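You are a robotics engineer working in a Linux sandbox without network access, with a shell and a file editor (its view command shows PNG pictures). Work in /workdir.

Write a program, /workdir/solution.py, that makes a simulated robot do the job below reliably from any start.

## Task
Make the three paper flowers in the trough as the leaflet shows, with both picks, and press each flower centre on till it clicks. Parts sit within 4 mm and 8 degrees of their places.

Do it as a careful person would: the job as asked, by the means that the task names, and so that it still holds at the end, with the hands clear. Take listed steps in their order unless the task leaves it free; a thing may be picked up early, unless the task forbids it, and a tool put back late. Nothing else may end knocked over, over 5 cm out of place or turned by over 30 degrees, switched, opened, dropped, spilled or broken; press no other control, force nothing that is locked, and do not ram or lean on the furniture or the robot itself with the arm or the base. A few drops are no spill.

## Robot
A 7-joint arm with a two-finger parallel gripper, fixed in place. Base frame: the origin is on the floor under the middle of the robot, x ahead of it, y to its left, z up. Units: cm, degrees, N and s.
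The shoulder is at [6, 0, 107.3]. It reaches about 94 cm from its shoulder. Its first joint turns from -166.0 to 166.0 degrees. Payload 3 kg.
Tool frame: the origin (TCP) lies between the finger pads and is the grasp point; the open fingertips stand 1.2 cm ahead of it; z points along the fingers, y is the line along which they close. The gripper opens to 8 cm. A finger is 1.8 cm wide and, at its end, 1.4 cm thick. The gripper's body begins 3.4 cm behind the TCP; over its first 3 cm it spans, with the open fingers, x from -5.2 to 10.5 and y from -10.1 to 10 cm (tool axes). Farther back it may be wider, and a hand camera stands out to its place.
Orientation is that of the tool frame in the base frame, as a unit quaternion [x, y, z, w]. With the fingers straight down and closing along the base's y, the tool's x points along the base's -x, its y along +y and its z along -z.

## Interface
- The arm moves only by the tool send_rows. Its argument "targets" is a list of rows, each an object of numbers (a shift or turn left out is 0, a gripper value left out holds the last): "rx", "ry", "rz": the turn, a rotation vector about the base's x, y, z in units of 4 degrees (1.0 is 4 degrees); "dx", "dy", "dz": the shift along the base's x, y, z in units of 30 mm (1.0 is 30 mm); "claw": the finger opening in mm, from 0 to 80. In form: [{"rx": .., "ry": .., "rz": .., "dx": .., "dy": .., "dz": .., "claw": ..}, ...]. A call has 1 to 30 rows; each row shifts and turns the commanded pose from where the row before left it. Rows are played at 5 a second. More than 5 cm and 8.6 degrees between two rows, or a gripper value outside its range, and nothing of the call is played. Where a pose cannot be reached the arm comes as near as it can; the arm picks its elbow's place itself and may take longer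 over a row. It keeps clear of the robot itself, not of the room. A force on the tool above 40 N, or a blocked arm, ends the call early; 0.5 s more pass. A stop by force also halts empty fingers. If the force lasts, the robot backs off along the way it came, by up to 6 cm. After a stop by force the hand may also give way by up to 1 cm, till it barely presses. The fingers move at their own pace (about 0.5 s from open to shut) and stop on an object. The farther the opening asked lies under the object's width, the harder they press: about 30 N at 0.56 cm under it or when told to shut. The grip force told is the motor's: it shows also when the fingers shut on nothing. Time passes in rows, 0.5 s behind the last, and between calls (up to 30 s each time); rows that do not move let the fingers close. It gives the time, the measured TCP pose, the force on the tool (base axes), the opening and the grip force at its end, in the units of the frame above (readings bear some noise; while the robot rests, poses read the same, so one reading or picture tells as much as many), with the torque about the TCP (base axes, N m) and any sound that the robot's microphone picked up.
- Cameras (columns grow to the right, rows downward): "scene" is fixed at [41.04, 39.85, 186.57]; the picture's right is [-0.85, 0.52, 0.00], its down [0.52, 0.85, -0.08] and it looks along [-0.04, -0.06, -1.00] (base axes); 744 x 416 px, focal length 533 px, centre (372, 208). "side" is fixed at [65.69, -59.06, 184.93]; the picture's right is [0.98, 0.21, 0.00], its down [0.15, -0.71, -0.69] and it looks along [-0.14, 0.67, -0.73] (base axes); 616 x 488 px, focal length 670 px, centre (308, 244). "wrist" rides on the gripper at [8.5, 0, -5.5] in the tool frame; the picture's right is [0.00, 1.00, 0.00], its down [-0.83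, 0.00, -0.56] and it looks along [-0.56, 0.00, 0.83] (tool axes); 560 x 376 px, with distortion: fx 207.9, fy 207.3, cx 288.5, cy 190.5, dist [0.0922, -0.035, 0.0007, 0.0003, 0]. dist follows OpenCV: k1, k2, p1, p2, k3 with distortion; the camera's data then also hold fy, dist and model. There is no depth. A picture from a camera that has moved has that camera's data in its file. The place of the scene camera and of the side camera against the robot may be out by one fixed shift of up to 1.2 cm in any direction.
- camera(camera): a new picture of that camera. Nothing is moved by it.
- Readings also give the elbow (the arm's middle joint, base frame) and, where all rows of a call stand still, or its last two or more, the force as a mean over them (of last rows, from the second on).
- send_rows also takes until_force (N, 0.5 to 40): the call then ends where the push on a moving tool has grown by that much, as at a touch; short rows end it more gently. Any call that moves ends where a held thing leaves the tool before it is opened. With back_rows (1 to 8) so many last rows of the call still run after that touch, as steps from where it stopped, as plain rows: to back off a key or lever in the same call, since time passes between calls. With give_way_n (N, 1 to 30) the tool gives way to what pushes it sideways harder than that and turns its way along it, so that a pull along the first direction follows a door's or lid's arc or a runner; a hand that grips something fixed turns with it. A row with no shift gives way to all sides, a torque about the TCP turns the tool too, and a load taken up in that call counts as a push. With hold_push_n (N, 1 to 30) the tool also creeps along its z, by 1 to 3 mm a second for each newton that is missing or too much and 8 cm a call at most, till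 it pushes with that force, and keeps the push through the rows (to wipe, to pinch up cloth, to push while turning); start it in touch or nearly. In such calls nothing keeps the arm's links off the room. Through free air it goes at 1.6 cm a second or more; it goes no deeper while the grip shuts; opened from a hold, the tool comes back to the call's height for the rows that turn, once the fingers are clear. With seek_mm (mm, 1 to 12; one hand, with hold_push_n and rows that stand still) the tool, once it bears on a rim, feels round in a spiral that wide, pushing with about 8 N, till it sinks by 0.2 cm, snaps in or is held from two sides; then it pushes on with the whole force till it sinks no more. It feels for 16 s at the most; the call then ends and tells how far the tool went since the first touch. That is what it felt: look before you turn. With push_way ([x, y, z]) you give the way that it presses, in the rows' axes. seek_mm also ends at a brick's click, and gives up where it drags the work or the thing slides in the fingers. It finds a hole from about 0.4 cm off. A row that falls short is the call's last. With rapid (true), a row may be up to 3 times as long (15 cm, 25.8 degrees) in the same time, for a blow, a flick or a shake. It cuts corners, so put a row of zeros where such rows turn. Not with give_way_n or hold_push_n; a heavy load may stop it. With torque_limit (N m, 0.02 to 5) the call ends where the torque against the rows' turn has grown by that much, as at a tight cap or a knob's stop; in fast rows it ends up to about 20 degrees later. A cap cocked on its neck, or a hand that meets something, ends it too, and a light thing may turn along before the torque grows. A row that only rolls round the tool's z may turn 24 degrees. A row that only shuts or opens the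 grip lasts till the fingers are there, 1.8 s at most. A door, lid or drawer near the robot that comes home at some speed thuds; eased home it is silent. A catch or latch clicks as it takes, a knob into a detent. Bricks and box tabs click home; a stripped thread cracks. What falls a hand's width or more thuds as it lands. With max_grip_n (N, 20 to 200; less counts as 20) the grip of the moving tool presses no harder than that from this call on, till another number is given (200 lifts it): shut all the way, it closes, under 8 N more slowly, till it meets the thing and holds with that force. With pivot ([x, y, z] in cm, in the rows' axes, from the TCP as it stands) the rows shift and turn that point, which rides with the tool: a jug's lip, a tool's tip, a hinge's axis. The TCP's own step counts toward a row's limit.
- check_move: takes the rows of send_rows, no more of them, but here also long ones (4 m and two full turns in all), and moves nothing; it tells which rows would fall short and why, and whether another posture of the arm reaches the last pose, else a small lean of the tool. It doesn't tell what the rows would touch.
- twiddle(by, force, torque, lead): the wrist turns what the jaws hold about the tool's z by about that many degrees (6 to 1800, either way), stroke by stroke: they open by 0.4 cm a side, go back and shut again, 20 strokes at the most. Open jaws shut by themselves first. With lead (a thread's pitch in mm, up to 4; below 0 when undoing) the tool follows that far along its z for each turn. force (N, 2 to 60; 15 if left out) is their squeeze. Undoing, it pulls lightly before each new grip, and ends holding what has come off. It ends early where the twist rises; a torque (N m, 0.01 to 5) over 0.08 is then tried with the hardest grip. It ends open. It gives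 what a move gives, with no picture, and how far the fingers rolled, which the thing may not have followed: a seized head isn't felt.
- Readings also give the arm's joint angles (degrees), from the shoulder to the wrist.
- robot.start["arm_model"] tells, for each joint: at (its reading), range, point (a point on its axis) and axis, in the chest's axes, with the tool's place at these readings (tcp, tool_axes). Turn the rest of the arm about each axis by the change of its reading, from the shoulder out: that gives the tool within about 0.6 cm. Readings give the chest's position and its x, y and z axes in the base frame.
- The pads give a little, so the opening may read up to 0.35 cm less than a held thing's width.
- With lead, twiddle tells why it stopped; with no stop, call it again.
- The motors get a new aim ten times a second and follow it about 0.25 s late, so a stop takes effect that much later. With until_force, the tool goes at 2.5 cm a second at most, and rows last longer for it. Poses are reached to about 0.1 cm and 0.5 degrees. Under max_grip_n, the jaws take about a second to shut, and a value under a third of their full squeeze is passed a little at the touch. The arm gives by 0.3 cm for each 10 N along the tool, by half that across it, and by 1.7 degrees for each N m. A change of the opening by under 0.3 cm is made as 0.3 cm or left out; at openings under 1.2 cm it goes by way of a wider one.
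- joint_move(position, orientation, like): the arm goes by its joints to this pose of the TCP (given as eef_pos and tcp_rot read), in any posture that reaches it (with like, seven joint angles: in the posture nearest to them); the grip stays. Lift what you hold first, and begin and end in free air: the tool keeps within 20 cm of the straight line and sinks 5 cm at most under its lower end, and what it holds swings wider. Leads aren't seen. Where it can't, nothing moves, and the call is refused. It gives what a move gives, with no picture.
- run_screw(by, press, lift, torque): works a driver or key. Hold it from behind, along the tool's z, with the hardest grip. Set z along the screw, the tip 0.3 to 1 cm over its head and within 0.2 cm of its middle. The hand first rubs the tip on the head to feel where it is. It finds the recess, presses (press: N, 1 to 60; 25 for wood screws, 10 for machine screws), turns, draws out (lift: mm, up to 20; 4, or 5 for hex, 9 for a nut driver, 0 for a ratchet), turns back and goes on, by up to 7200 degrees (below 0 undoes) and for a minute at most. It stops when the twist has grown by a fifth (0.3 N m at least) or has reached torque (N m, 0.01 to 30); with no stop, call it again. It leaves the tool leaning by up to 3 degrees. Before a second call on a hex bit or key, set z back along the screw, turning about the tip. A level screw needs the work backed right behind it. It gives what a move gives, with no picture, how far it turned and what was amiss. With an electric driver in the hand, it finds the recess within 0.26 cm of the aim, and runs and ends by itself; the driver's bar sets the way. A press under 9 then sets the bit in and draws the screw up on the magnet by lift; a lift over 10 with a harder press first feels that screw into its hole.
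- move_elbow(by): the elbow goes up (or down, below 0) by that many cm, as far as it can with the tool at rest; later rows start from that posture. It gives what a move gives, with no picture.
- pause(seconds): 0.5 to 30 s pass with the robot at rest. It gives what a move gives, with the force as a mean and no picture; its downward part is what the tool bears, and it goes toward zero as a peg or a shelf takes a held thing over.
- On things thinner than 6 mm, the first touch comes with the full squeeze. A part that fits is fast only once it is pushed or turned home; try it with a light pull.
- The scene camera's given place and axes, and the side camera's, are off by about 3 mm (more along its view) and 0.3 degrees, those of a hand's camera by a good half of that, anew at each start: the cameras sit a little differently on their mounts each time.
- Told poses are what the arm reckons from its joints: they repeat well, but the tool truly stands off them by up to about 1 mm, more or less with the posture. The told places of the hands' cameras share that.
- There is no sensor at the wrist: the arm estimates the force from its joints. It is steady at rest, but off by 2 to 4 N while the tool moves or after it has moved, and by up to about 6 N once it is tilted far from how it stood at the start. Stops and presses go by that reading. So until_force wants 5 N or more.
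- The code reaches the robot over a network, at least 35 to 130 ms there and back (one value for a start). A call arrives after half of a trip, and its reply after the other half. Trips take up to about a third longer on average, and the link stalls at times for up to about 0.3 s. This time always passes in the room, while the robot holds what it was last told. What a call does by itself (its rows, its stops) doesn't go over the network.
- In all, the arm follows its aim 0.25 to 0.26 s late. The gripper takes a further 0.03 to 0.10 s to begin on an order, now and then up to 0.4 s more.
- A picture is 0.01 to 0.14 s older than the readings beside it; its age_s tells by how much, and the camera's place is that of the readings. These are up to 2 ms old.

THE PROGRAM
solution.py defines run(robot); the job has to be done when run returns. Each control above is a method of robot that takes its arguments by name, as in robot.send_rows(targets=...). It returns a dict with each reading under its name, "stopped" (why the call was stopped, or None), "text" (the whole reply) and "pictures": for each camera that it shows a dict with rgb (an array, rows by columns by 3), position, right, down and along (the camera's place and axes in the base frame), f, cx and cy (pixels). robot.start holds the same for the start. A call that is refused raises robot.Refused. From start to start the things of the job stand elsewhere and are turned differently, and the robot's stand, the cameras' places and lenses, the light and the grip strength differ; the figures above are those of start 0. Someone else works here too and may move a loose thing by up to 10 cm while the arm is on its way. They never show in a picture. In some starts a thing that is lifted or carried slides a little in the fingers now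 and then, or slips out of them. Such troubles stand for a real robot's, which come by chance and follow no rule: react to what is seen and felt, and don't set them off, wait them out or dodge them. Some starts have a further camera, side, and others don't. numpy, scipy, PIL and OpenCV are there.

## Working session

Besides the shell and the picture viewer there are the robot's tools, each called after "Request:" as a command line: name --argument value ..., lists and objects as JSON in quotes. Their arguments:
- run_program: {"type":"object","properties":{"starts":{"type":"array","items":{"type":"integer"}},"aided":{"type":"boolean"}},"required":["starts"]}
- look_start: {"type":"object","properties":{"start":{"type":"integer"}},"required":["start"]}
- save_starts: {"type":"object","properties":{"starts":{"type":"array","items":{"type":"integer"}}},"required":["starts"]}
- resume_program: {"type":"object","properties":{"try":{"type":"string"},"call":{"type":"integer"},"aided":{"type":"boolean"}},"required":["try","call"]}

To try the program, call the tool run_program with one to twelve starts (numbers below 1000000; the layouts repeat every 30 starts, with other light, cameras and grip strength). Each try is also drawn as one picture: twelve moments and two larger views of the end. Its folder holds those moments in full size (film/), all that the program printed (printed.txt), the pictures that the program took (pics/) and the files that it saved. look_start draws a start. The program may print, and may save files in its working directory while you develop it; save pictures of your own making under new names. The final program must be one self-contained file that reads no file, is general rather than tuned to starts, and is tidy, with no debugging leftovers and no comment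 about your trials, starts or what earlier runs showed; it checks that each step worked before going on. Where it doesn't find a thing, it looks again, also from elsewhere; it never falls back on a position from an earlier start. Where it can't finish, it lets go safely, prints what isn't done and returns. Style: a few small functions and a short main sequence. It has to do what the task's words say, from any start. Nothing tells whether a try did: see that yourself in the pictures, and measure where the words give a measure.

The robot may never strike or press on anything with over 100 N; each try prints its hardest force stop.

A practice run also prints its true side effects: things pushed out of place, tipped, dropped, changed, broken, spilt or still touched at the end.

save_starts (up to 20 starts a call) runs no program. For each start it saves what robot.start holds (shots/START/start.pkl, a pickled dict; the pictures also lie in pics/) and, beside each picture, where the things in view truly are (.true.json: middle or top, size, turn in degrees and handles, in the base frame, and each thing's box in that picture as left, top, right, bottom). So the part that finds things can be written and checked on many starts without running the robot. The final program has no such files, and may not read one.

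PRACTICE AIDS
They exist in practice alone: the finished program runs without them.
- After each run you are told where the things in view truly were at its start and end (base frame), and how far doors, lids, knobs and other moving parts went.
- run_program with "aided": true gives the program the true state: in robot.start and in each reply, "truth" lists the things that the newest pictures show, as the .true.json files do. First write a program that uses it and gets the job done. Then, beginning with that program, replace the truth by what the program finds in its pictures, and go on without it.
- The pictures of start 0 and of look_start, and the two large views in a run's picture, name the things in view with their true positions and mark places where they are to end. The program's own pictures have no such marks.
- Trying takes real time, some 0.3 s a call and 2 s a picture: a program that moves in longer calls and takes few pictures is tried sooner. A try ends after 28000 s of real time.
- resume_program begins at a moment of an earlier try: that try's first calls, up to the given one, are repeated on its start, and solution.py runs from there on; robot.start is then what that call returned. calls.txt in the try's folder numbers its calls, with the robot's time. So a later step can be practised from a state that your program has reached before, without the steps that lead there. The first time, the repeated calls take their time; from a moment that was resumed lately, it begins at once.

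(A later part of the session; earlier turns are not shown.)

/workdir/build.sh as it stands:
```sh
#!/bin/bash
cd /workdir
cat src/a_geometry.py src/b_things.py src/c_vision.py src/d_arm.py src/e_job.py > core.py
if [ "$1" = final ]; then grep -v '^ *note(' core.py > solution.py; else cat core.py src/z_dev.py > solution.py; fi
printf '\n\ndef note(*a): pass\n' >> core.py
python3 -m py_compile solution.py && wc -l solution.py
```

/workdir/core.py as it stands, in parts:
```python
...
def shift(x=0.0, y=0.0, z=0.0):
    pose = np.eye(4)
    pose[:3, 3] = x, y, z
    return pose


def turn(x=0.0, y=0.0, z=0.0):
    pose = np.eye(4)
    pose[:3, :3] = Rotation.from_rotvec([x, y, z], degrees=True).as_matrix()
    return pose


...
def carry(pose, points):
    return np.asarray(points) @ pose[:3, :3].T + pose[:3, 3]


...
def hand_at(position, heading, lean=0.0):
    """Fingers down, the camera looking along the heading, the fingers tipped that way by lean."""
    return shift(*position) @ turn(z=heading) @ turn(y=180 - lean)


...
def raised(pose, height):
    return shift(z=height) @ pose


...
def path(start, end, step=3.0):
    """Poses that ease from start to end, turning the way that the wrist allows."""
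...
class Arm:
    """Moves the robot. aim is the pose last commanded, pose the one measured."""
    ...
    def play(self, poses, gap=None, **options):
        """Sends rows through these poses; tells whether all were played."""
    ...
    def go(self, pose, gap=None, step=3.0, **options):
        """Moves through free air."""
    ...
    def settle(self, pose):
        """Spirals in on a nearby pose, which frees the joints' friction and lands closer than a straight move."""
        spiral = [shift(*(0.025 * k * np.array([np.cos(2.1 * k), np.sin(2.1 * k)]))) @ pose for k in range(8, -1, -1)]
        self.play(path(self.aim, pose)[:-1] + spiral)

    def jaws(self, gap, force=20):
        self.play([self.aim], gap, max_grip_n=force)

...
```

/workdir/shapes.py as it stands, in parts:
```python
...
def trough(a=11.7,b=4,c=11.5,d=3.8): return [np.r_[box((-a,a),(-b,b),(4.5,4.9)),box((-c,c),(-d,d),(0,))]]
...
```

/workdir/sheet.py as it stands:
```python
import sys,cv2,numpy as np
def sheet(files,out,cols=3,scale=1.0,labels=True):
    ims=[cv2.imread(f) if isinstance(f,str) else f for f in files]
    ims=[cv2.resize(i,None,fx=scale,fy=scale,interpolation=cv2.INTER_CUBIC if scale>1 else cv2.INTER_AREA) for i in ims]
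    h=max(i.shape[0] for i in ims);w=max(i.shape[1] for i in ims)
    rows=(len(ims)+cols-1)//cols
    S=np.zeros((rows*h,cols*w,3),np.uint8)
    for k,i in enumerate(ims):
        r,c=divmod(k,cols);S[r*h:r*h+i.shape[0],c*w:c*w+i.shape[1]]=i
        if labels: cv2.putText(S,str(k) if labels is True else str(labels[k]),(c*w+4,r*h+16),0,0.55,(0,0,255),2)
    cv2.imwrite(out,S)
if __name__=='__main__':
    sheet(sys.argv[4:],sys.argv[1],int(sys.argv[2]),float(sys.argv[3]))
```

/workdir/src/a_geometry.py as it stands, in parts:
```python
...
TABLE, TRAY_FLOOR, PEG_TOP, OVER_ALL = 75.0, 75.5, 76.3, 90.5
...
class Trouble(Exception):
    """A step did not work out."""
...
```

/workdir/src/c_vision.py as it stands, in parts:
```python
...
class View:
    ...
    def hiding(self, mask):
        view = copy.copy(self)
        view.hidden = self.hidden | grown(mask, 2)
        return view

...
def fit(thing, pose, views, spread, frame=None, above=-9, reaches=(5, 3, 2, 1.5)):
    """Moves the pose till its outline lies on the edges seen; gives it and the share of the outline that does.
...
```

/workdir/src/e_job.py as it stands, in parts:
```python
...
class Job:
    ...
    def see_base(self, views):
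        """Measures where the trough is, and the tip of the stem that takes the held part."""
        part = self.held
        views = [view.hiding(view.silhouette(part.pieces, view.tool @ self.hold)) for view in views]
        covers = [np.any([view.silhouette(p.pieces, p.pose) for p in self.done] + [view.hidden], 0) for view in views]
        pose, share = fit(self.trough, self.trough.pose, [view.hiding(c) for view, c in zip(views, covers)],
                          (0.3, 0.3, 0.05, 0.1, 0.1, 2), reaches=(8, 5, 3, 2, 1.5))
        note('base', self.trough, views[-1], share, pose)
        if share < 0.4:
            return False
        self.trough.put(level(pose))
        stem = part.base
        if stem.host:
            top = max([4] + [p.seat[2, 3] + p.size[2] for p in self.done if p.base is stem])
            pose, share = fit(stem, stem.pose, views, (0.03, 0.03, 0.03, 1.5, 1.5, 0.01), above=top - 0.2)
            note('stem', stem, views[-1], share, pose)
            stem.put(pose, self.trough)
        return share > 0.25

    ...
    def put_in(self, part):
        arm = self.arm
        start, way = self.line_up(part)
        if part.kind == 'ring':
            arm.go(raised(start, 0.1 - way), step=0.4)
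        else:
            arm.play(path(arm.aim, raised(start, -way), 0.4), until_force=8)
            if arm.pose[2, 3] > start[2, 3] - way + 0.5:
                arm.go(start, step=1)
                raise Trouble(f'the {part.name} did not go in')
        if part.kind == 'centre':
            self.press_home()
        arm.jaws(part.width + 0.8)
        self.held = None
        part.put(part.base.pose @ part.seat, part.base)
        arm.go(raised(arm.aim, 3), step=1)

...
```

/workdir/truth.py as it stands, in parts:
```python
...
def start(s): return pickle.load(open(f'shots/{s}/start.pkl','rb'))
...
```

```bash
cd /workdir; ls runs/015_start0 | head -80 | tr '\n' ' '; cut -c1-190 runs/015_start0/log.txt | sed -n '1,62p'; echo ...;  cut -c1-200 runs/015_start0/log.txt | tail -32
```

```text
calls.txt d002_table.jpg d003_trough.jpg d005_close_red_pick.jpg d006_held.jpg d006_place.jpg d007_held.jpg d007_place.jpg d008_check_red_pick.jpg d010_close_teal_pick.jpg d011_held.jpg d011_place.jpg d012_held.jpg d012_place.jpg d013_check_teal_pick.jpg d015_close_dark_green_stem.jpg d016_held.jpg d016_place.jpg d017_held.jpg d017_place.jpg d018_held.jpg d018_place.jpg d019_held.jpg d019_place.jpg d020_held.jpg d020_place.jpg d021_held.jpg d021_place.jpg d022_check_dark_green_stem.jpg d024_close_light_brown_stem.jpg d025_held.jpg d025_place.jpg d026_held.jpg d026_place.jpg d027_held.jpg d027_place.jpg d028_held.jpg d028_place.jpg d029_check_light_brown_stem.jpg d031_close_light_green_stem.jpg d032_held.jpg d032_place.jpg d033_held.jpg d033_place.jpg d034_held.jpg d034_place.jpg d035_held.jpg d035_place.jpg d036_check_light_green_stem.jpg d038_close_green_leaves.jpg d039_held.jpg d039_place.jpg d040_held.jpg d040_place.jpg d041_held.jpg d041_place.jpg d042_held.jpg d042_place.jpg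 d043_held.jpg d043_place.jpg d044_held.jpg d044_place.jpg d045_check_green_leaves.jpg d047_close_green_leaves.jpg d048_held.jpg d048_place.jpg d049_held.jpg d049_place.jpg d050_held.jpg d050_place.jpg d051_held.jpg d051_place.jpg film film.png log.txt pics printed.txt solution.py     #2 t4 n1 [ 32.01  27.74 112.99] h47 e[ 0.02  0.02 -0.01] F[-1.3, 1.4, -0.4] gap 8.0 0.1
table [50.77 32.04 75.  ] yaw -110.0 tilt 0.0 [60.9  46.48 75.  ] yaw -49.5 tilt 59.3 [71.98  7.33 75.  ] yaw 133.8 tilt 0.0 [26.77 53.57 75.  ] yaw 133.8 tilt 0.0 [ 0.02 -0.12  0.1 ]
    #5 t7 n8 [47.58 29.78 96.98] h36 e[-0.03 -0.01 -0.02] F[-0.6, 2.0, 0.1] gap 8.0 0.0
 p3 trough 0.74 [50.84 32.17 74.97] yaw -110.0 tilt 0.0 | err [ 0.04 -0.13 -0.01] yaw -0.0 true tilt 0
    #7 t10 n10 [ 66.26   6.72 101.02] h7 e[-0.08  0.01  0.02] F[-0.9, 1.7, 0.1] gap 8.0 0.1
 p4 racks 0.88 [72.26  7.72 74.98] yaw 134.9 tilt 0.0 
 p4 found red pick 0.62 [73.32  6.66 75.48] yaw 134.9 tilt 0.0 | err [ 0.02 -0.14  0.04] yaw -0.1 true tilt 0
 p4 found teal pick 0.67 [68.16 12.14 75.48] yaw 134.9 tilt 0.0 | err [0.16 0.04 0.08] yaw -0.1 true tilt 0
 p4 found dark green stem 0.38 [81.59 10.85 75.48] yaw 134.9 tilt 0.0 | err [-0.11 -0.15 -0.02] yaw -0.0 true tilt 0
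 p4 found light brown stem 0.59 [72.94 20.51 75.48] yaw 134.9 tilt 0.0 | err [0.34 0.31 0.03] yaw -0.0 true tilt 0
 p4 found light green stem 0.49 [77.61 15.75 75.48] yaw 134.9 tilt 0.0 | err [ 0.51  0.15 -0.02] yaw -0.0 true tilt 0
#8 PLAN red pick 0.41 heading 45 lean 0
    #9 t12 n8 [73.28  6.67 91.68] h45 e[-0.04  0.01 -0.02] F[-0.9, 1.5, 1.1] gap 3.39 0.0
    #10 t14 n3 [73.33  6.64 84.97] h45 e[ 0.01 -0.02 -0.01] F[-1.3, 0.7, 0.3] gap 3.39 0.0
 p5 close red pick 0.90 [73.32  6.77 75.48] yaw 135.1 tilt 0.3 | err [ 0.03 -0.01  0.04] yaw 0.1 true tilt 0
    #12 t14 n1 [73.37  6.79 83.  ] h45 e[ 0.03 -0.01  0.02] F[-0.1, 0.7, 1.8] gap 3.39 0.1
    #13 t16 n3 [73.29  6.75 80.97] h45 e[-0.05 -0.05 -0.01] F[-0.3, -0.1, 1.3] gap 3.39 0.1
    #14 t18 n9 [73.27  6.8  81.  ] h45 e[-0.07  0.    0.02] F[-0.7, 0.1, 0.9] gap 3.39 0.1
    #15 t19 n1 [73.27  6.8  80.99] h45 e[-0.07  0.    0.01] F[-0.6, 0.1, 1.0] gap 2.49 17.8
    #16 t21 n4 [73.32  6.79 83.96] h45 e[-0.02 -0.01 -0.02] F[-0.6, 0.4, 1.7] gap 2.49 17.5
    #17 t22 n5 [73.28  6.82 96.05] h45 e[-0.06  0.02  0.04] F[-1.2, 0.1, -0.5] gap 2.49 18.3
    #18 t28 n24 [48.21 30.76 96.03] h160 e[-0.04  0.03  0.01] F[-1.4, 0.4, 1.8] gap 2.49 17.6
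 p6 held red pick 0.79 [ 0.03 -0.    5.55] change [ 0.07 -0.    0.05] [-0.09  0.29  0.84] | err [ 0.02  0.02 -0.03] yaw -0.9 true tilt 0
 p6 base trough 1.00 [50.84 32.25 75.01] yaw -110.1 tilt 0.0 | err [ 0.04 -0.05  0.03] yaw -0.1 true tilt 0
    #20 t29 n3 [50.23 36.47 96.1 ] h161 e[-0.02  0.02  0.05] F[-1.4, -0.9, 0.1] gap 2.49 17.9
    #21 t30 n4 [50.23 36.45 86.2 ] h161 e[-0.02 -0.    0.04] F[-0.3, 0.1, 1.3] gap 2.49 17.1
    #22 t33 n9 [50.24 36.48 86.16] h161 e[-0.01  0.03 -0.  ] F[-0.3, 1.3, 0.3] gap 2.49 17.5
 p7 held red pick 0.76 [0.01 0.   5.57] change [-0.02  0.    0.02] [0.01 0.23 0.58] | err [-0.01 -0.02 -0.02] yaw -1.7 true tilt 0
 p7 base trough 0.99 [50.81 32.26 75.03] yaw -110.1 tilt 0.0 | err [ 0.02 -0.04  0.05] yaw -0.1 true tilt 0
miss [ 0.03 -0.01  0.01] [-0.01  0.02  0.66]
    #24 t35 n9 [50.27 36.52 82.64] h161 e[-0.01  0.08 -0.04] F[-0.6, 0.8, 0.9] gap 2.49 17.7
    #25 t36 n1 [50.26 36.52 82.65] h161 e[-0.02  0.08 -0.03] F[-0.6, 0.8, 1.3] gap 3.39 0.0
    #26 t38 n4 [50.29 36.44 85.65] h161 e[ 0.01  0.   -0.03] F[-0.7, 0.9, 1.3] gap 3.39 0.1
    #27 t39 n3 [50.28 36.43 91.71] h161 e[-0.   -0.01  0.01] F[-1.5, 1.0, -1.3] gap 3.39 0.1
    #28 t44 n25 [48.59 35.12 93.01] h40 e[-0.03 -0.03  0.01] F[-1.7, 0.6, 1.3] gap 7.95 0.1
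 p8 check red pick 0.97 [50.22 36.45 77.09] yaw -109.8 tilt 0.3 | err [ 0.   -0.05 -0.05] yaw 0.2 true tilt 0
    #30 t48 n12 [ 66.57   7.1  101.04] h7 e[-0.06  0.04  0.04] F[-2.0, 1.4, 0.1] gap 7.95 0.0
 p9 racks 0.92 [72.22  7.71 74.97] yaw 135.0 tilt 0.0 
 p9 found teal pick 0.68 [68.11 12.13 75.47] yaw 135.0 tilt 0.0 | err [0.11 0.03 0.07] yaw -0.0 true tilt 0
 p9 found dark green stem 0.33 [81.55 10.86 75.47] yaw 135.0 tilt 0.0 | err [-0.15 -0.14 -0.03] yaw 0.0 true tilt 0
 p9 found light brown stem 0.56 [72.73 20.29 75.47] yaw 135.0 tilt 0.0 | err [0.13 0.09 0.02] yaw 0.0 true tilt 0
 p9 found light green stem 0.51 [77.55 15.75 75.47] yaw 135.0 tilt 0.0 | err [ 0.45  0.15 -0.03] yaw 0.0 true tilt 0
#31 PLAN teal pick 0.45 heading 45 lean 0
    #32 t50 n8 [67.94 12.04 91.74] h45 e[-0.04  0.08  0.04] F[-2.1, -0.9, 0.8] gap 3.77 0.0
    #33 t51 n3 [67.98 11.98 85.07] h45 e[0.   0.02 0.1 ] F[-1.6, -0.7, 0.6] gap 3.77 0.1
 p10 close teal pick 0.81 [67.99 12.03 75.48] yaw 136.1 tilt 0.4 | err [ 0.   -0.06  0.08] yaw 1.1 true tilt 0
    #35 t52 n1 [68.   12.05 83.02] h46 e[-0.01 -0.01  0.04] F[-1.3, 0.9, 1.2] gap 3.77 0.1
    #36 t53 n3 [67.97 12.09 80.97] h46 e[-0.04  0.03 -0.01] F[-1.7, -0.2, 0.9] gap 3.77 0.0
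    #37 t56 n9 [67.94 12.11 81.  ] h46 e[-0.07  0.05  0.02] F[-1.8, 1.5, 0.0] gap 3.77 0.0
    #38 t57 n1 [67.94 12.11 81.  ] h46 e[-0.07  0.05  0.02] F[-1.9, 1.5, 0.0] gap 2.67 17.4
    #39 t58 n4 [67.94 12.14 84.05] h46 e[-0.07  0.08  0.07] F[-1.6, 0.5, 0.1] gap 2.67 17.7
    #40 t60 n5 [67.9  12.14 96.02] h46 e[-0.11  0.08 -0.  ] F[-0.3, 0.4, -0.5] gap 2.67 17.6
    #41 t65 n23 [45.56 23.82 96.04] h160 e[-0.05  0.05  0.02] F[-0.2, -0.2, -0.1] gap 2.67 18.3
    #42 t66 n1 [45.57 23.81 96.04] h160 e[-0.04  0.04  0.03] F[-0.4, -0.1, -0.1] gap 2.67 17.7
 p11 held teal pick 0.76 [-0.   -0.03  5.58] change [ 0.02 -0.03  0.06] [ 0.32 -0.74 -0.15] | err [ 0.01  0.02 -0.02] yaw 1.3 true tilt 0
 p11 base trough 0.99 [50.86 32.21 75.02] yaw -110.1 tilt 0.0 | err [ 0.06 -0.09  0.03] yaw -0.1 true tilt 0
    #44 t67 n2 [47.58 29.47 96.1 ] h160 e[-0.04  0.08  0.02] F[0.4, 0.2, 0.2] gap 2.67 17.7
    #45 t68 n4 [47.65 29.42 86.24] h160 e[0.03 0.03 0.04] F[-1.7, 1.2, 2.0] gap 2.67 17.5
    #46 t70 n9 [47.66 29.44 86.24] h160 e[0.04 0.05 0.04] F[-0.9, 1.2, -0.4] gap 2.67 18.0
 p12 held teal pick 0.83 [-0.01 -0.01  5.57] change [-0.01  0.02 -0.01] [-0.22  0.05  0.53] | err [-0.    0.03  0.01] yaw 0.7 true tilt 0
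 p12 base trough 0.99 [50.84 32.23 75.01] yaw -110.1 tilt 0.1 | err [ 0.04 -0.07  0.03] yaw -0.1 true tilt 0
miss [ 0.   -0.02 -0.1 ] [ 0.13 -0.7   0.21]
...
    #176 t255 n1 [20.22 47.44 91.69] h139 e[-0.01 -0.05 -0.01] F[-0.7, 1.1, -0.8] gap 3.71 0.0
    #177 t256 n4 [20.29 47.39 81.59] h139 e[ 0.06 -0.1  -0.01] F[-1.4, 1.9, 1.5] gap 3.71 0.1
 p47 close green leaves 0.99 [20.27 47.53 76.3 ] yaw 138.8 tilt 0.2 | err [ 0.07 -0.07  0.08] yaw -0.2 true tilt 0
    #179 t258 n1 [20.26 47.47 79.62] h139 e[-0.01 -0.06  0.02] F[-0.5, 0.4, 0.0] gap 2.2 0.0
    #180 t259 n3 [20.27 47.45 77.64] h139 e[-0.   -0.08  0.04] F[0.0, 1.7, 1.7] gap 2.2 0.0
    #181 t261 n9 [20.28 47.45 77.63] h139 e[ 0.01 -0.08  0.03] F[-0.6, 1.4, -0.1] gap 2.2 0.2
    #182 t263 n1 [20.28 47.44 77.63] h139 e[ 0.01 -0.09  0.03] F[-0.7, 1.4, 0.2] gap 1.33 19.1
    #183 t264 n4 [20.25 47.48 80.6 ] h139 e[-0.02 -0.05 -0.  ] F[-0.1, 2.1, -0.4] gap 1.33 19.8
    #184 t265 n4 [20.23 47.44 91.79] h139 e[-0.04 -0.09 -0.04] F[-0.8, 1.2, 0.5] gap 1.33 19.1
    #185 t268 n10 [45.38 31.9  91.8 ] h90 e[ 0.01 -0.07 -0.03] F[-1.0, 0.7, -0.7] gap 1.33 19.4
 p48 held green leaves 0.90 [-0.02  0.03  1.34] change [0.04 0.03 0.01] [0.02 1.24 0.84] | err [-0.02 -0.08  0.04] yaw -0.8 true tilt 0
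 p48 base trough 0.99 [50.8  32.19 75.03] yaw -110.0 tilt 0.0 | err [-0.   -0.11  0.05] yaw -0.0 true tilt 0
 p48 stem dark green stem 0.94 [51.36 31.99 77.14] yaw -110.0 tilt 0.8 | err [-0.01 -0.03  0.04] yaw -0.0 true tilt 0
    #187 t269 n3 [51.46 32.01 91.86] h91 e[ 0.01 -0.09  0.02] F[-2.8, -0.2, 0.1] gap 1.33 19.5
    #188 t270 n1 [51.46 32.03 91.29] h91 e[ 0.01 -0.07  0.02] F[-1.2, -0.6, 1.1] gap 1.33 18.6
    #189 t272 n9 [51.49 32.09 91.24] h91 e[ 0.04 -0.01 -0.03] F[-1.5, 0.8, 0.3] gap 1.33 19.6
 p49 held green leaves 0.88 [-0.02  0.03  1.34] change [-0.  0.  0.] [0.08 0.04 0.02] | err [-0.02 -0.08  0.01] yaw -1.2 true tilt 1
 p49 base trough 0.99 [50.83 32.19 74.93] yaw -110.1 tilt 0.0 | err [ 0.03 -0.11 -0.05] yaw -0.1 true tilt 0
 p49 stem dark green stem 0.93 [51.39 32.   77.04] yaw -110.1 tilt 0.8 | err [ 0.01 -0.02 -0.06] yaw -0.0 true tilt 0
miss [-0.06  0.05 -0.1 ] [-0.25 -0.1   0.14]
    #191 t275 n9 [51.38 32.12 91.16] h91 e[-0.01 -0.03 -0.01] F[-3.0, -0.5, 0.5] gap 1.33 19.4
 p50 held green leaves 0.88 [-0.02  0.03  1.34] change [ 0. -0. -0.] [ 0.12  0.03 -0.03] | err [-0.01 -0.04  0.04] yaw -1.2 true tilt 1
 p50 base trough 0.98 [50.83 32.2  74.89] yaw -110.1 tilt 0.0 | err [ 0.03 -0.1  -0.09] yaw -0.1 true tilt 0
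 p50 stem dark green stem 0.94 [51.4 32.  77. ] yaw -110.1 tilt 0.9 | err [ 0.02 -0.01 -0.1 ] yaw -0.0 true tilt 0
miss [ 0.04  0.02 -0.07] [-0.21  0.04  0.1 ]
    #193 t277 n9 [51.44 32.14 91.06] h91 e[ 0.01 -0.03 -0.05] F[0.0, 1.7, 0.0] gap 1.33 19.6
 p51 held green leaves 0.88 [-0.02  0.03  1.34] change [-0. -0.  0.] [ 0.09 -0.   -0.03] | err [-0.05 -0.03  0.04] yaw -1.2 true tilt 1
 p51 base trough 0.97 [50.83 32.2  74.88] yaw -110.1 tilt 0.0 | err [ 0.04 -0.1  -0.11] yaw -0.1 true tilt 0
 p51 stem dark green stem 0.91 [51.4  32.01 76.98] yaw -110.1 tilt 0.7 | err [ 0.01 -0.01 -0.12] yaw 0.0 true tilt 0
miss [-0.03 -0.    0.02] [-0.21  0.11  0.07]
    #195 t280 n14 [51.46 32.17 87.68] h91 e[0. 0. 0.] F[-1.2, 2.0, 0.1] gap 1.33 19.5 stopped in row 10: the force on the tool changed by as much as was asked; the commanded pose now lies on the r
    #196 t282 n4 [51.38 32.17 91.15] h91 e[-0.02  0.01  0.02] F[-1.1, 0.6, -1.4] gap 1.33 19.6
```

```bash
cd /workdir; python3 - <<'E'
e=open('src/e_job.py').read()
e=e.replace("""            arm.play(path(arm.aim, raised(start, -way), 0.4), until_force=8)
            if arm.pose[2, 3] > start[2, 3] - way + 0.5:
                arm.go(start, step=1)
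                raise Trouble(f'the {part.name} did not go in')
""","""            if not arm.play(path(arm.aim, raised(start, -way), 0.4), until_force=8):
                if start[2, 3] - arm.pose[2, 3] < min(way - 0.4, 2.5):
                    arm.go(start, step=1)
                    raise Trouble(f'the {part.name} did not go in')
                arm.play([raised(arm.aim, 0.15)])
""")
e=e.replace("""        pose, share = fit(self.trough, self.trough.pose, [view.hiding(c) for view, c in zip(views, covers)],
""","""        pose = raised(self.trough.pose, TABLE - self.trough.pose[2, 3])
        pose, share = fit(self.trough, pose, [view.hiding(c) for view, c in zip(views, covers)],
""")
open('src/e_job.py','w').write(e)
E
./build.sh
cat > lg.sh <<'E'
#!/bin/bash
# usage: lg.sh rundir [pattern]  : non-motion lines, plus motion lines that carry a message
grep -vE '^    #.*gap [0-9.]+ [0-9.]+$' runs/$1/log.txt | grep -E "${2:-.}" | cut -c1-${3:-170}
E
chmod +x lg.sh
```

```text
950 solution.py
```

Request:
run_program --starts '[0,1]' --aided true

```text
start 0: the program ran to its end; ended at 377 s after 269 calls; force stops 0; side effects: none; picture: runs/016_start0/film.png
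truly, at the start (base frame, cm): flower trough middle [50.8, 32.3, 77.4], turned -110.0 degrees; short stem middle [77.1, 15.6, 79.9], turned -45.0 degrees; leaf pair middle [26.1, 41.4, 76.7], turned -56.0 degrees; large petal ring middle [32.8, 59.7, 76.9], turned -46.0 degrees; small petal ring middle [32.2, 47.3, 76.8], turned -46.0 degrees; long stem middle [81.7, 11.0, 81.4], turned -45.0 degrees; leaf pair middle [20.2, 47.5, 76.7], turned -41.0 degrees; large petal ring middle [26.9, 65.8, 76.9], turned -46.0 degrees; small petal ring middle [26.3, 53.4, 76.8], turned -46.0 degrees; medium stem middle [72.6, 20.2, 80.6], turned -45.0 degrees; leaf pair middle [14.3, 53.7, 76.7], turned -26.0 degrees; large petal ring middle [38.8, 53.5, 76.9], turned -46.0 degrees; small petal ring middle [20.5, 59.5, 76.8], turned -46.0 degrees; heart pick middle [73.3, 6.8, 78.3], turned -45.0 degrees; butterfly pick middle [68.0, 12.1, 78.3], turned -45.0 degrees; flower centre middle [59.8, 3.0, 76.3], turned 115.0 degrees
truly, at the end (base frame, cm): flower trough middle [50.8, 32.3, 77.4], turned -110.0 degrees; short stem middle [53.9, 39.2, 81.5], turned 13.0 degrees; leaf pair middle [53.9, 39.2, 81.5], turned -83.0 degrees; large petal ring middle [54.0, 39.1, 83.9], turned -49.0 degrees; small petal ring middle [32.3, 47.3, 76.8], turned -46.0 degrees; long stem middle [51.4, 32.1, 83.0], turned -21.0 degrees; leaf pair middle [51.4, 32.1, 81.5], turned -84.0 degrees; large petal ring middle [26.9, 65.8, 76.9], turned -46.0 degrees; small petal ring middle [26.4, 53.5, 76.8], turned -46.0 degrees; medium stem middle [48.8, 25.0, 82.2], turned -35.0 degrees; leaf pair middle [48.8, 25.0, 81.5], turned -86.0 degrees; large petal ring middle [38.8, 53.5, 76.9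], turned -46.0 degrees; small petal ring middle [20.5, 59.5, 76.8], turned -46.0 degrees; heart pick middle [50.2, 36.5, 79.9], turned 71.0 degrees; butterfly pick middle [47.7, 29.4, 79.9], turned 70.0 degrees; flower centre middle [59.6, 3.1, 76.3], turned 115.0 degrees
Not done: the yellow ring is not in the hand as it should be
calls 269 pics 66 cpu 9 done 9

start 1: the program ran to its end; ended at 36 s after 27 calls; force stops 0; side effects: flowers heart is still touched; picture: runs/016_start1/film.png
truly, at the start (base frame, cm): flower trough middle [48.9, 38.6, 77.4], turned -129.0 degrees; short stem middle [74.5, 27.7, 79.9], turned -41.0 degrees; leaf pair middle [25.1, 51.4, 76.7], turned -49.0 degrees; large petal ring middle [29.6, 70.3, 76.9], turned -39.0 degrees; small petal ring middle [30.5, 58.0, 76.8], turned -39.0 degrees; long stem middle [79.3, 23.4, 81.4], turned -41.0 degrees; leaf pair middle [18.6, 56.8, 76.7], turned -34.0 degrees; large petal ring middle [23.0, 75.7, 76.9], turned -39.0 degrees; small petal ring middle [23.9, 63.4, 76.8], turned -39.0 degrees; medium stem middle [69.6, 32.0, 80.6], turned -41.0 degrees; leaf pair middle [12.0, 62.1, 76.7], turned -19.0 degrees; large petal ring middle [36.3, 64.9, 76.9], turned -39.0 degrees; small petal ring middle [17.4, 68.7, 76.8], turned -39.0 degrees; heart pick middle [71.1, 18.7, 78.3], turned -41.0 degrees; butterfly pick middle [65.5, 23.6, 78.3], turned -41.0 degrees; flower centre middle [80.3, 14.2, 76.3], turned 88.0 degrees
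truly, at the end (base frame, cm): flower trough middle [48.9, 38.6, 77.4], turned -129.0 degrees; short stem middle [74.5, 27.7, 79.9], turned -41.0 degrees; leaf pair middle [25.1, 51.4, 76.7], turned -49.0 degrees; large petal ring middle [29.6, 70.3, 76.9], turned -39.0 degrees; small petal ring middle [30.5, 58.0, 76.8], turned -39.0 degrees; long stem middle [79.3, 23.4, 81.4], turned -41.0 degrees; leaf pair middle [18.6, 56.8, 76.7], turned -34.0 degrees; large petal ring middle [23.0, 75.7, 76.9], turned -39.0 degrees; small petal ring middle [23.9, 63.4, 76.8], turned -39.0 degrees; medium stem middle [69.6, 32.0, 80.6], turned -41.0 degrees; leaf pair middle [12.0, 62.1, 76.7], turned -19.0 degrees; large petal ring middle [36.3, 64.9, 76.9], turned -39.0 degrees; small petal ring middle [17.4, 68.7, 76.8], turned -39.0 degrees; heart pick middle [47.9, 34.4, 83.5], turned 51.0 degrees; butterfly pick middle [65.5, 23.6, 78.3], turned -41.0 degrees; flower centre middle [80.3, 14.2, 76.3], turned 88.0 degrees
Not done: the red pick did not go in
calls 27 pics 8 cpu 2 done 0
```

```bash
cd /workdir; tail -12 runs/016_start1/log.txt | cut -c1-220; echo; ./lg.sh 016_start0 'check|stopped|heard' 210; tail -16 runs/016_start0/log.txt | cut -c1-230; cd runs/016_start0; python3 ../../sheet.py ../../tmp/s.png 2 0.8 ../016_start1/d007_place.jpg ../016_start1/d008_held.jpg $(ls d*pink* ) $(ls d* | tail -2)
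```

```text
    #20 t26 n2 [48.04 34.43 95.95] h141 e[-0.04  0.01 -0.03] F[0.0, -1.1, 0.4] gap 2.49 17.6
    #21 t28 n4 [48.06 34.44 86.04] h141 e[-0.02  0.02 -0.06] F[0.4, -1.5, 0.5] gap 2.49 17.1
    #22 t30 n9 [48.05 34.44 86.11] h141 e[-0.03  0.02  0.01] F[0.3, -1.5, 0.3] gap 2.49 17.2
 p7 held red pick 0.73 [-0.08 -0.    5.48] change [-0.02 -0.01  0.01] [ 0.03 -0.1   0.39] | err [ 0.09 -0.17  0.02] yaw -0.9 true tilt 1
 p7 base trough 0.81 [48.88 38.57 75.01] yaw 50.7 tilt 0.0 | err [-0.02 -0.03  0.03] yaw 179.7 true tilt 0
miss [ 0.07 -0.05 -0.05] [-0.39 -0.22  0.55]
    #24 t33 n9 [48.13 34.44 86.06] h141 e[-0.03  0.07  0.01] F[-0.4, -1.0, 0.6] gap 2.49 17.0
 p8 held red pick 0.78 [-0.08  0.    5.48] change [-0.    0.01  0.  ] [-0.07  0.08 -0.03] | err [ 0.09 -0.06 -0.02] yaw -0.8 true tilt 1
 p8 base trough 0.81 [48.89 38.59 75.02] yaw 50.7 tilt 0.0 | err [-0.01 -0.01  0.03] yaw 179.7 true tilt 0
miss [-0.02 -0.03  0.  ] [-0.31 -0.2   0.51]
    #26 t35 n9 [48.15 34.47 85.02] h141 e[0. 0. 0.] F[-0.3, -1.2, 1.0] gap 2.49 17.3 stopped in row 5: the force on the tool changed by as much as was asked; the commanded pose now lies on the ro
    #27 t36 n2 [48.12 34.24 86.03] h141 e[-0.02 -0.1  -0.02] F[-0.8, -0.7, -0.3] gap 2.49 16.9

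 p8 check red pick 1.00 [50.23 36.44 77.09] yaw -109.3 tilt 0.6 | err [ 0.02 -0.08 -0.05] yaw -0.3 true tilt 0
 p16 check teal pick 1.00 [47.68 29.37 77.12] yaw -110.0 tilt 0.3 | err [-0.01 -0.03  0.02] yaw -0.0 true tilt 0
 p22 check dark green stem 0.93 [51.37 31.99 77.07] yaw -109.6 tilt 0.1 | err [-0.03 -0.1  -0.03] yaw 0.0 true tilt 0
 p30 check light brown stem 0.88 [48.85 24.99 77.06] yaw -110.2 tilt 0.4 | err [ 0.05  0.03 -0.09] yaw 0.0 true tilt 0
 p36 check light green stem 0.90 [53.94 39.06 77.13] yaw -110.1 tilt 0.6 | err [ 0.01 -0.07  0.03] yaw -0.0 true tilt 0
 p45 check green leaves 0.84 [53.89 39.08 81.09] yaw -91.6 tilt 0.7 | err [-0.01 -0.02  0.07] yaw -0.6 true tilt 0
    #196 t277 n14 [51.46 32.12 87.67] h91 e[0. 0. 0.] F[0.0, 0.7, 1.1] gap 1.33 19.2 stopped in row 10: the force on the tool changed by as much as was asked; the commanded pose now lies on the r
 p51 check green leaves 0.90 [51.42 32.   81.03] yaw -84.2 tilt 0.5 | err [ 0.01 -0.09  0.01] yaw -0.2 true tilt 0
    #220 t312 n14 [48.97 25.14 86.19] h91 e[0. 0. 0.] F[-1.8, 0.9, 2.0] gap 1.33 18.7 stopped in row 10: the force on the tool changed by as much as was asked; the commanded pose now lies on the r
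 p56 check green leaves 0.84 [48.89 24.96 81.  ] yaw -86.7 tilt 0.6 | err [ 0.08 -0.04 -0.03] yaw -0.7 true tilt 0
 p63 check pink ring 0.95 [53.96 39.07 83.36] yaw -109.6 tilt 2.6 | err [-0.02 -0.05  0.04] yaw -0.6 true tilt 3
 p64 found white ring 0.85 [32.24 47.25 76.3 ] yaw 13.6 tilt 0.0 | err [-0.06 -0.05  0.02] yaw -0.4 true tilt 0
 p64 found orange ring 0.88 [26.38 53.35 76.3 ] yaw -1.3 tilt 0.0 | err [-0.02 -0.15  0.02] yaw -0.3 true tilt 0
 p64 found purple ring 0.90 [20.53 59.44 76.3 ] yaw 25.9 tilt 0.0 | err [ 0.1  -0.03  0.02] yaw -0.1 true tilt 0
#257 PLAN yellow ring 0.13 heading 116 lean 0
    #258 t362 n10 [26.97 65.64 91.76] h116 e[-0.04 -0.    0.06] F[-0.1, -0.6, 1.0] gap 6.41 0.1
    #259 t364 n4 [27.02 65.62 82.05] h116 e[ 0.01 -0.02  0.05] F[-0.7, 1.1, -0.2] gap 6.41 0.0
 p65 close yellow ring 1.00 [26.96 65.8  76.3 ] yaw 25.9 tilt 0.2 | err [ 0.06  0.   -0.02] yaw -0.1 true tilt 0
    #261 t365 n1 [26.94 65.77 80.03] h116 e[-0.02 -0.03  0.03] F[-1.7, 1.9, 0.5] gap 6.41 0.1
    #262 t366 n3 [26.97 65.81 78.02] h116 e[0.01 0.01 0.02] F[-1.7, 1.0, 0.8] gap 6.41 0.0
    #263 t368 n9 [26.94 65.81 78.07] h116 e[-0.02  0.01  0.07] F[-1.1, 1.5, -0.2] gap 6.41 0.1
    #264 t369 n1 [26.93 65.81 78.08] h116 e[-0.03  0.01  0.08] F[-1.2, 1.4, -0.2] gap 5.8 0.0
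    #265 t371 n1 [26.93 65.82 78.07] h116 e[-0.03  0.02  0.07] F[-0.6, 1.2, 0.1] gap 5.54 0.0
    #266 t372 n4 [26.91 65.78 81.02] h116 e[-0.05 -0.02  0.02] F[-2.1, 1.6, -1.6] gap 5.54 0.1
    #267 t373 n4 [26.93 65.81 92.37] h116 e[-0.03  0.01  0.1 ] F[-0.3, 2.0, -0.9] gap 5.54 0.0
    #268 t376 n13 [45.39 32.34 93.16] h88 e[-0.02 -0.02  0.02] F[-1.7, 2.6, 0.3] gap 5.54 0.1
 p66 held yellow ring 0.00 [0.03 0.   1.77] change [-0.  0.  0.] [-0.  0. -0.] 
```

View /workdir/tmp/s.png

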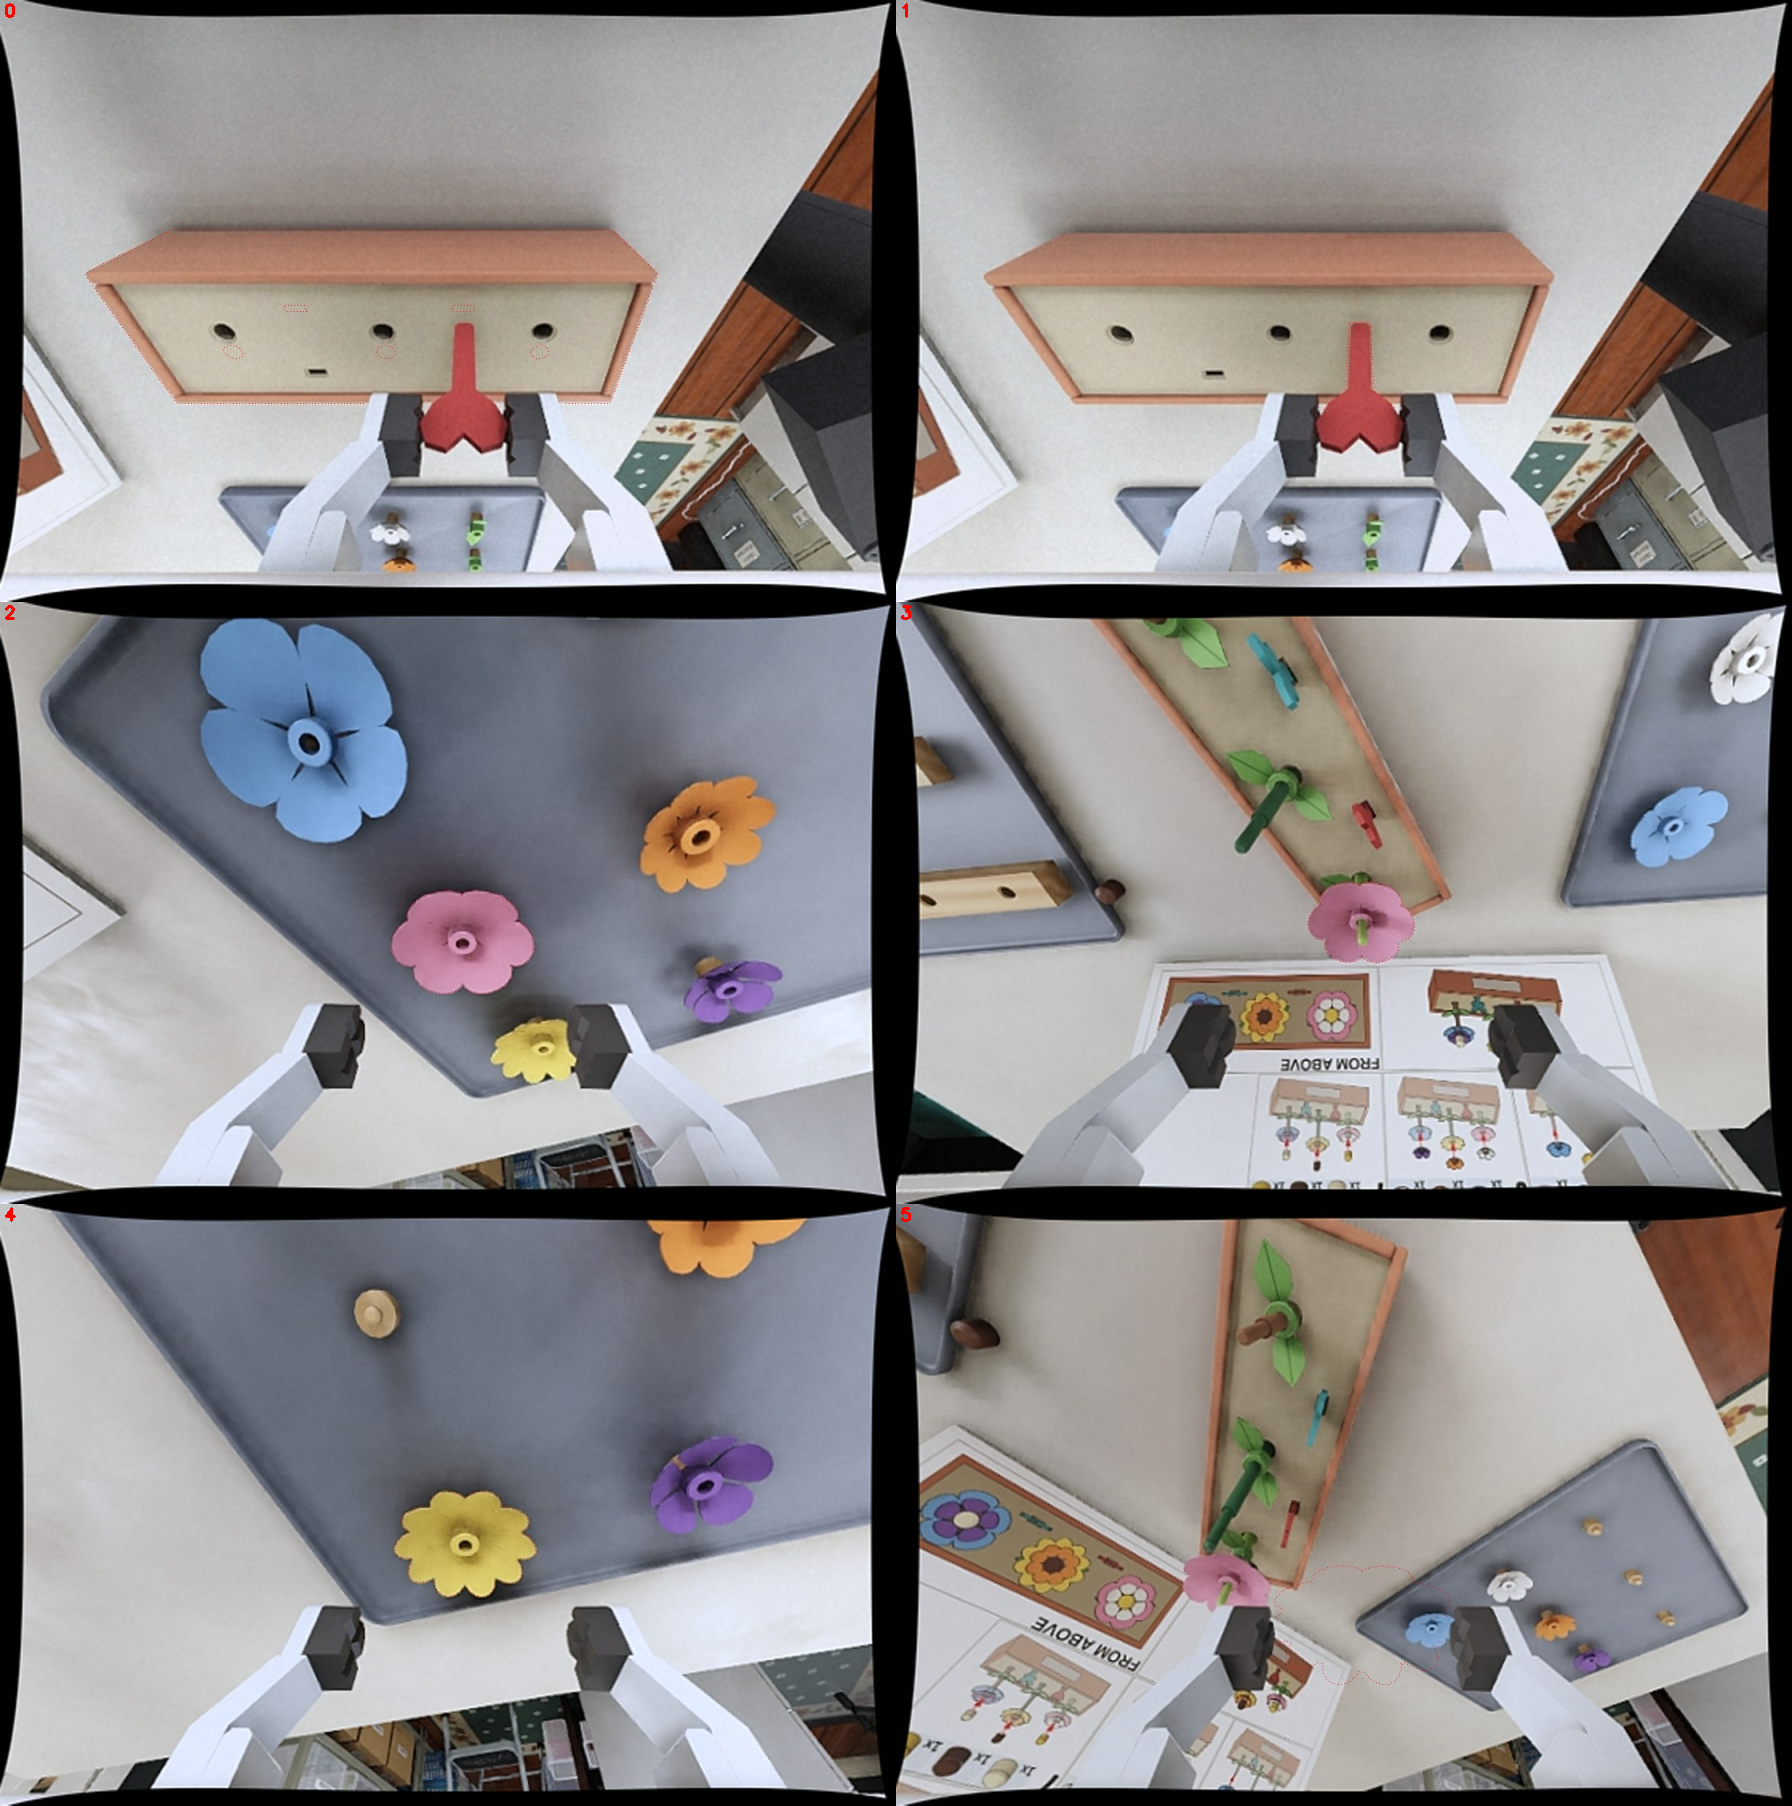

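```bash
cd /workdir; grep -n "trough" runs/016_start1/log.txt | head -3; grep -A14 "PLAN pink" runs/016_start0/log.txt | cut -c1-200 | tail -9; sed -n 262,266p runs/016_start0/calls.txt | cut -c1-200
cat > solution.py <<'E'
def run(robot):
    for w in (56,55.5,55,54.5,54,53.5,53,52.5,52,51.5,51):
        robot.send_rows(targets=[dict(claw=w+3.3)],max_grip_n=20)
        r=robot.send_rows(targets=[dict(claw=w)],max_grip_n=20)
        r2=robot.send_rows(targets=[dict(dx=0)]*2)
        print(w,r['finger_gap'],r['gripper_force'],r2['finger_gap'],r2['gripper_force'],'crack' in r['text']+r2['text'],(r['stopped'] or '')[:50],(r2['stopped'] or '')[:50])
E
```

```text
4: p3 trough 0.16 [49.72 39.5  75.01] yaw 50.9 tilt 0.0 | err [0.82 0.9  0.03] yaw 179.9 true tilt 0
24: p6 base trough 0.82 [48.9  38.59 75.02] yaw 50.7 tilt 0.0 | err [-0.   -0.01  0.04] yaw 179.7 true tilt 0
29: p7 base trough 0.81 [48.88 38.57 75.01] yaw 50.7 tilt 0.0 | err [-0.02 -0.03  0.03] yaw 179.7 true tilt 0
    #234 t330 n9 [32.78 59.7  78.05] h103 e[-0.08 -0.04  0.05] F[-0.6, 1.6, -0.8] gap 6.38 0.0
    #235 t331 n1 [32.73 59.72 78.05] h104 e[-0.13 -0.02  0.05] F[-0.2, 0.2, 0.0] gap 5.77 0.0
    #236 t332 n1 [32.74 59.72 78.06] h104 e[-0.12 -0.02  0.06] F[0.2, 0.6, 0.2] gap 5.51 1.0
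    #237 t333 n4 [32.73 59.71 81.03] h104 e[-0.13 -0.03  0.03] F[-1.6, -0.1, 0.5] gap 5.51 1.5
    #238 t335 n4 [32.71 59.67 92.27] h104 e[-0.15 -0.07  0.01] F[-0.3, -0.6, -0.4] gap 5.51 0.8
    #239 t337 n9 [48.03 37.97 92.28] h100 e[-0.1  -0.09  0.02] F[-0.9, 1.9, 0.1] gap 5.51 0.2
    #240 t338 n1 [48.01 37.99 92.27] h100 e[-0.12 -0.07  0.05] F[-1.0, 2.0, 0.3] gap 5.51 1.0
 p59 held pink ring 0.92 [-0.04  0.    1.87] change [-0.06  0.    0.11] [0.8  0.51 0.56] | err [0.03 0.05 0.02] yaw -0.7 true tilt 1
 p59 base trough 0.97 [50.82 32.23 75.02] yaw -110.0 tilt 0.0 | err [ 0.02 -0.07  0.03] yaw 0.0 true tilt 0
262 366.0 s send_rows
263 368.4 s send_rows
264 369.3 s send_rows
265 370.6 s send_rows
266 372.0 s send_rows
```

Request:
resume_program --try "runs/016_start0" --call 263

```text
start 0: the program ran to its end; ended at 401 s after 33 calls; force stops 0; side effects: flowers outer broken; flowers outer is still touched; picture: runs/017_start0/film.png
truly, at the start (base frame, cm): flower trough middle [50.8, 32.3, 77.4], turned -110.0 degrees; short stem middle [77.1, 15.6, 79.9], turned -45.0 degrees; leaf pair middle [26.1, 41.4, 76.7], turned -56.0 degrees; large petal ring middle [32.8, 59.7, 76.9], turned -46.0 degrees; small petal ring middle [32.2, 47.3, 76.8], turned -46.0 degrees; long stem middle [81.7, 11.0, 81.4], turned -45.0 degrees; leaf pair middle [20.2, 47.5, 76.7], turned -41.0 degrees; large petal ring middle [26.9, 65.8, 76.9], turned -46.0 degrees; small petal ring middle [26.3, 53.4, 76.8], turned -46.0 degrees; medium stem middle [72.6, 20.2, 80.6], turned -45.0 degrees; leaf pair middle [14.3, 53.7, 76.7], turned -26.0 degrees; large petal ring middle [38.8, 53.5, 76.9], turned -46.0 degrees; small petal ring middle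 [20.5, 59.5, 76.8], turned -46.0 degrees; heart pick middle [73.3, 6.8, 78.3], turned -45.0 degrees; butterfly pick middle [68.0, 12.1, 78.3], turned -45.0 degrees; flower centre middle [59.8, 3.0, 76.3], turned 115.0 degrees
truly, at the end (base frame, cm): flower trough middle [50.8, 32.3, 77.4], turned -110.0 degrees; short stem middle [53.9, 39.2, 81.5], turned 13.0 degrees; leaf pair middle [53.9, 39.2, 81.5], turned -83.0 degrees; large petal ring middle [54.0, 39.1, 83.9], turned -49.0 degrees; small petal ring middle [32.3, 47.3, 76.8], turned -46.0 degrees; long stem middle [51.4, 32.1, 83.0], turned -21.0 degrees; leaf pair middle [51.4, 32.1, 81.5], turned -84.0 degrees; large petal ring middle [27.0, 65.9, 76.9], turned -46.0 degrees; small petal ring middle [26.4, 53.5, 76.8], turned -46.0 degrees; medium stem middle [48.8, 25.0, 82.2], turned -35.0 degrees; leaf pair middle [48.8, 25.0, 81.5], turned -86.0 degrees; large petal ring middle [38.8, 53.5, 76.9], turned -46.0 degrees; small petal ring middle [20.5, 59.5, 76.8], turned -46.0 degrees; heart pick middle [50.2, 36.5, 79.9], turned 71.0 degrees; butterfly pick middle [47.7, 29.4, 79.9], turned 70.0 degrees; flower centre middle [59.6, 3.1, 76.3], turned 115.0 degrees
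56 5.6 0.1 5.6 0.0 False  
55.5 5.6 0.0 5.6 0.0 False  
55 5.31 1.6 5.63 0.0 False  
54.5 5.63 0.0 5.63 0.0 False  
54 5.37 1.0 5.37 1.2 False stopped in row 1: the held thing left the tool; th 
53.5 5.31 1.6 5.31 1.3 False stopped in row 1: the held thing left the tool; th 
53 5.28 0.0 5.28 0.0 True stopped in row 1: the held thing left the tool; th 
52.5 5.28 0.1 5.28 0.1 False  
52 5.22 0.7 5.22 0.6 False  
51.5 5.13 0.3 5.13 0.8 False  
51 4.96 2.0 4.96 1.2 False
```

```bash
cd /workdir; cat > solution.py <<'E'
import sys; sys.path.insert(0,'/workdir')
from core import *
def run(robot):
    a=Arm(robot);a.go(raised(a.aim,14))
    L=sorted([t for t in robot.camera(camera='wrist')['truth']+robot.camera(camera='scene')['truth'] if 'large' in t['name']],key=lambda t:t['centre'][1])
    for name,p,h,ws in (('pink',(32.83,59.72),104,(56,55.5,55,54.5,54)),('yellow',(26.94,65.8),116,(56,55.5,55,54.5,54)),('blue',None,116,(54.5,54,53.5,53,52.5,52))):
        if p is None: p=carry(shift(38.8,53.5)@turn(z=-46+72),(0.125,0,0))[:2]
        a.go(hand_at((*p,84),h),6.6)
        for z in (1.2,1.45,1.7,2.0):
            a.go(hand_at((*p,76.3+z),h),6.6);a.settle(a.aim);out=[]
            for w in ws:
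                a.jaws(w/10+.45);a.jaws(w/10);out.append(f"{w}:{a.gap}/{a.reply['gripper_force']}"+('C' if 'crack' in a.reply['text'] else '')+('L' if a.reply['stopped'] else ''))
            a.jaws(6.4)
            print(name,z,*out)
        a.go(hand_at((*p,84),h),6.6)
E
grep -n "PLAN pink" -B1 runs/016_start0/log.txt | cut -c1-100; grep -A2 "PLAN pink" runs/016_start0/log.txt | cut -c1-120
```

```text
336- p57 found purple ring 0.89 [20.57 59.46 76.3 ] yaw 25.7 tilt 0.0 | err [ 0.14 -0.    0.02] yaw 
337:#228 PLAN pink ring 0.11 heading 104 lean 0
#228 PLAN pink ring 0.11 heading 104 lean 0
    #229 t324 n7 [32.8  59.5  91.71] h104 e[-0.1  -0.06  0.01] F[-0.6, 0.2, 0.8] gap 6.38 0.2
    #230 t326 n4 [32.79 59.47 82.04] h103 e[-0.11 -0.09  0.04] F[-0.8, 1.6, 0.0] gap 6.38 0.0
```

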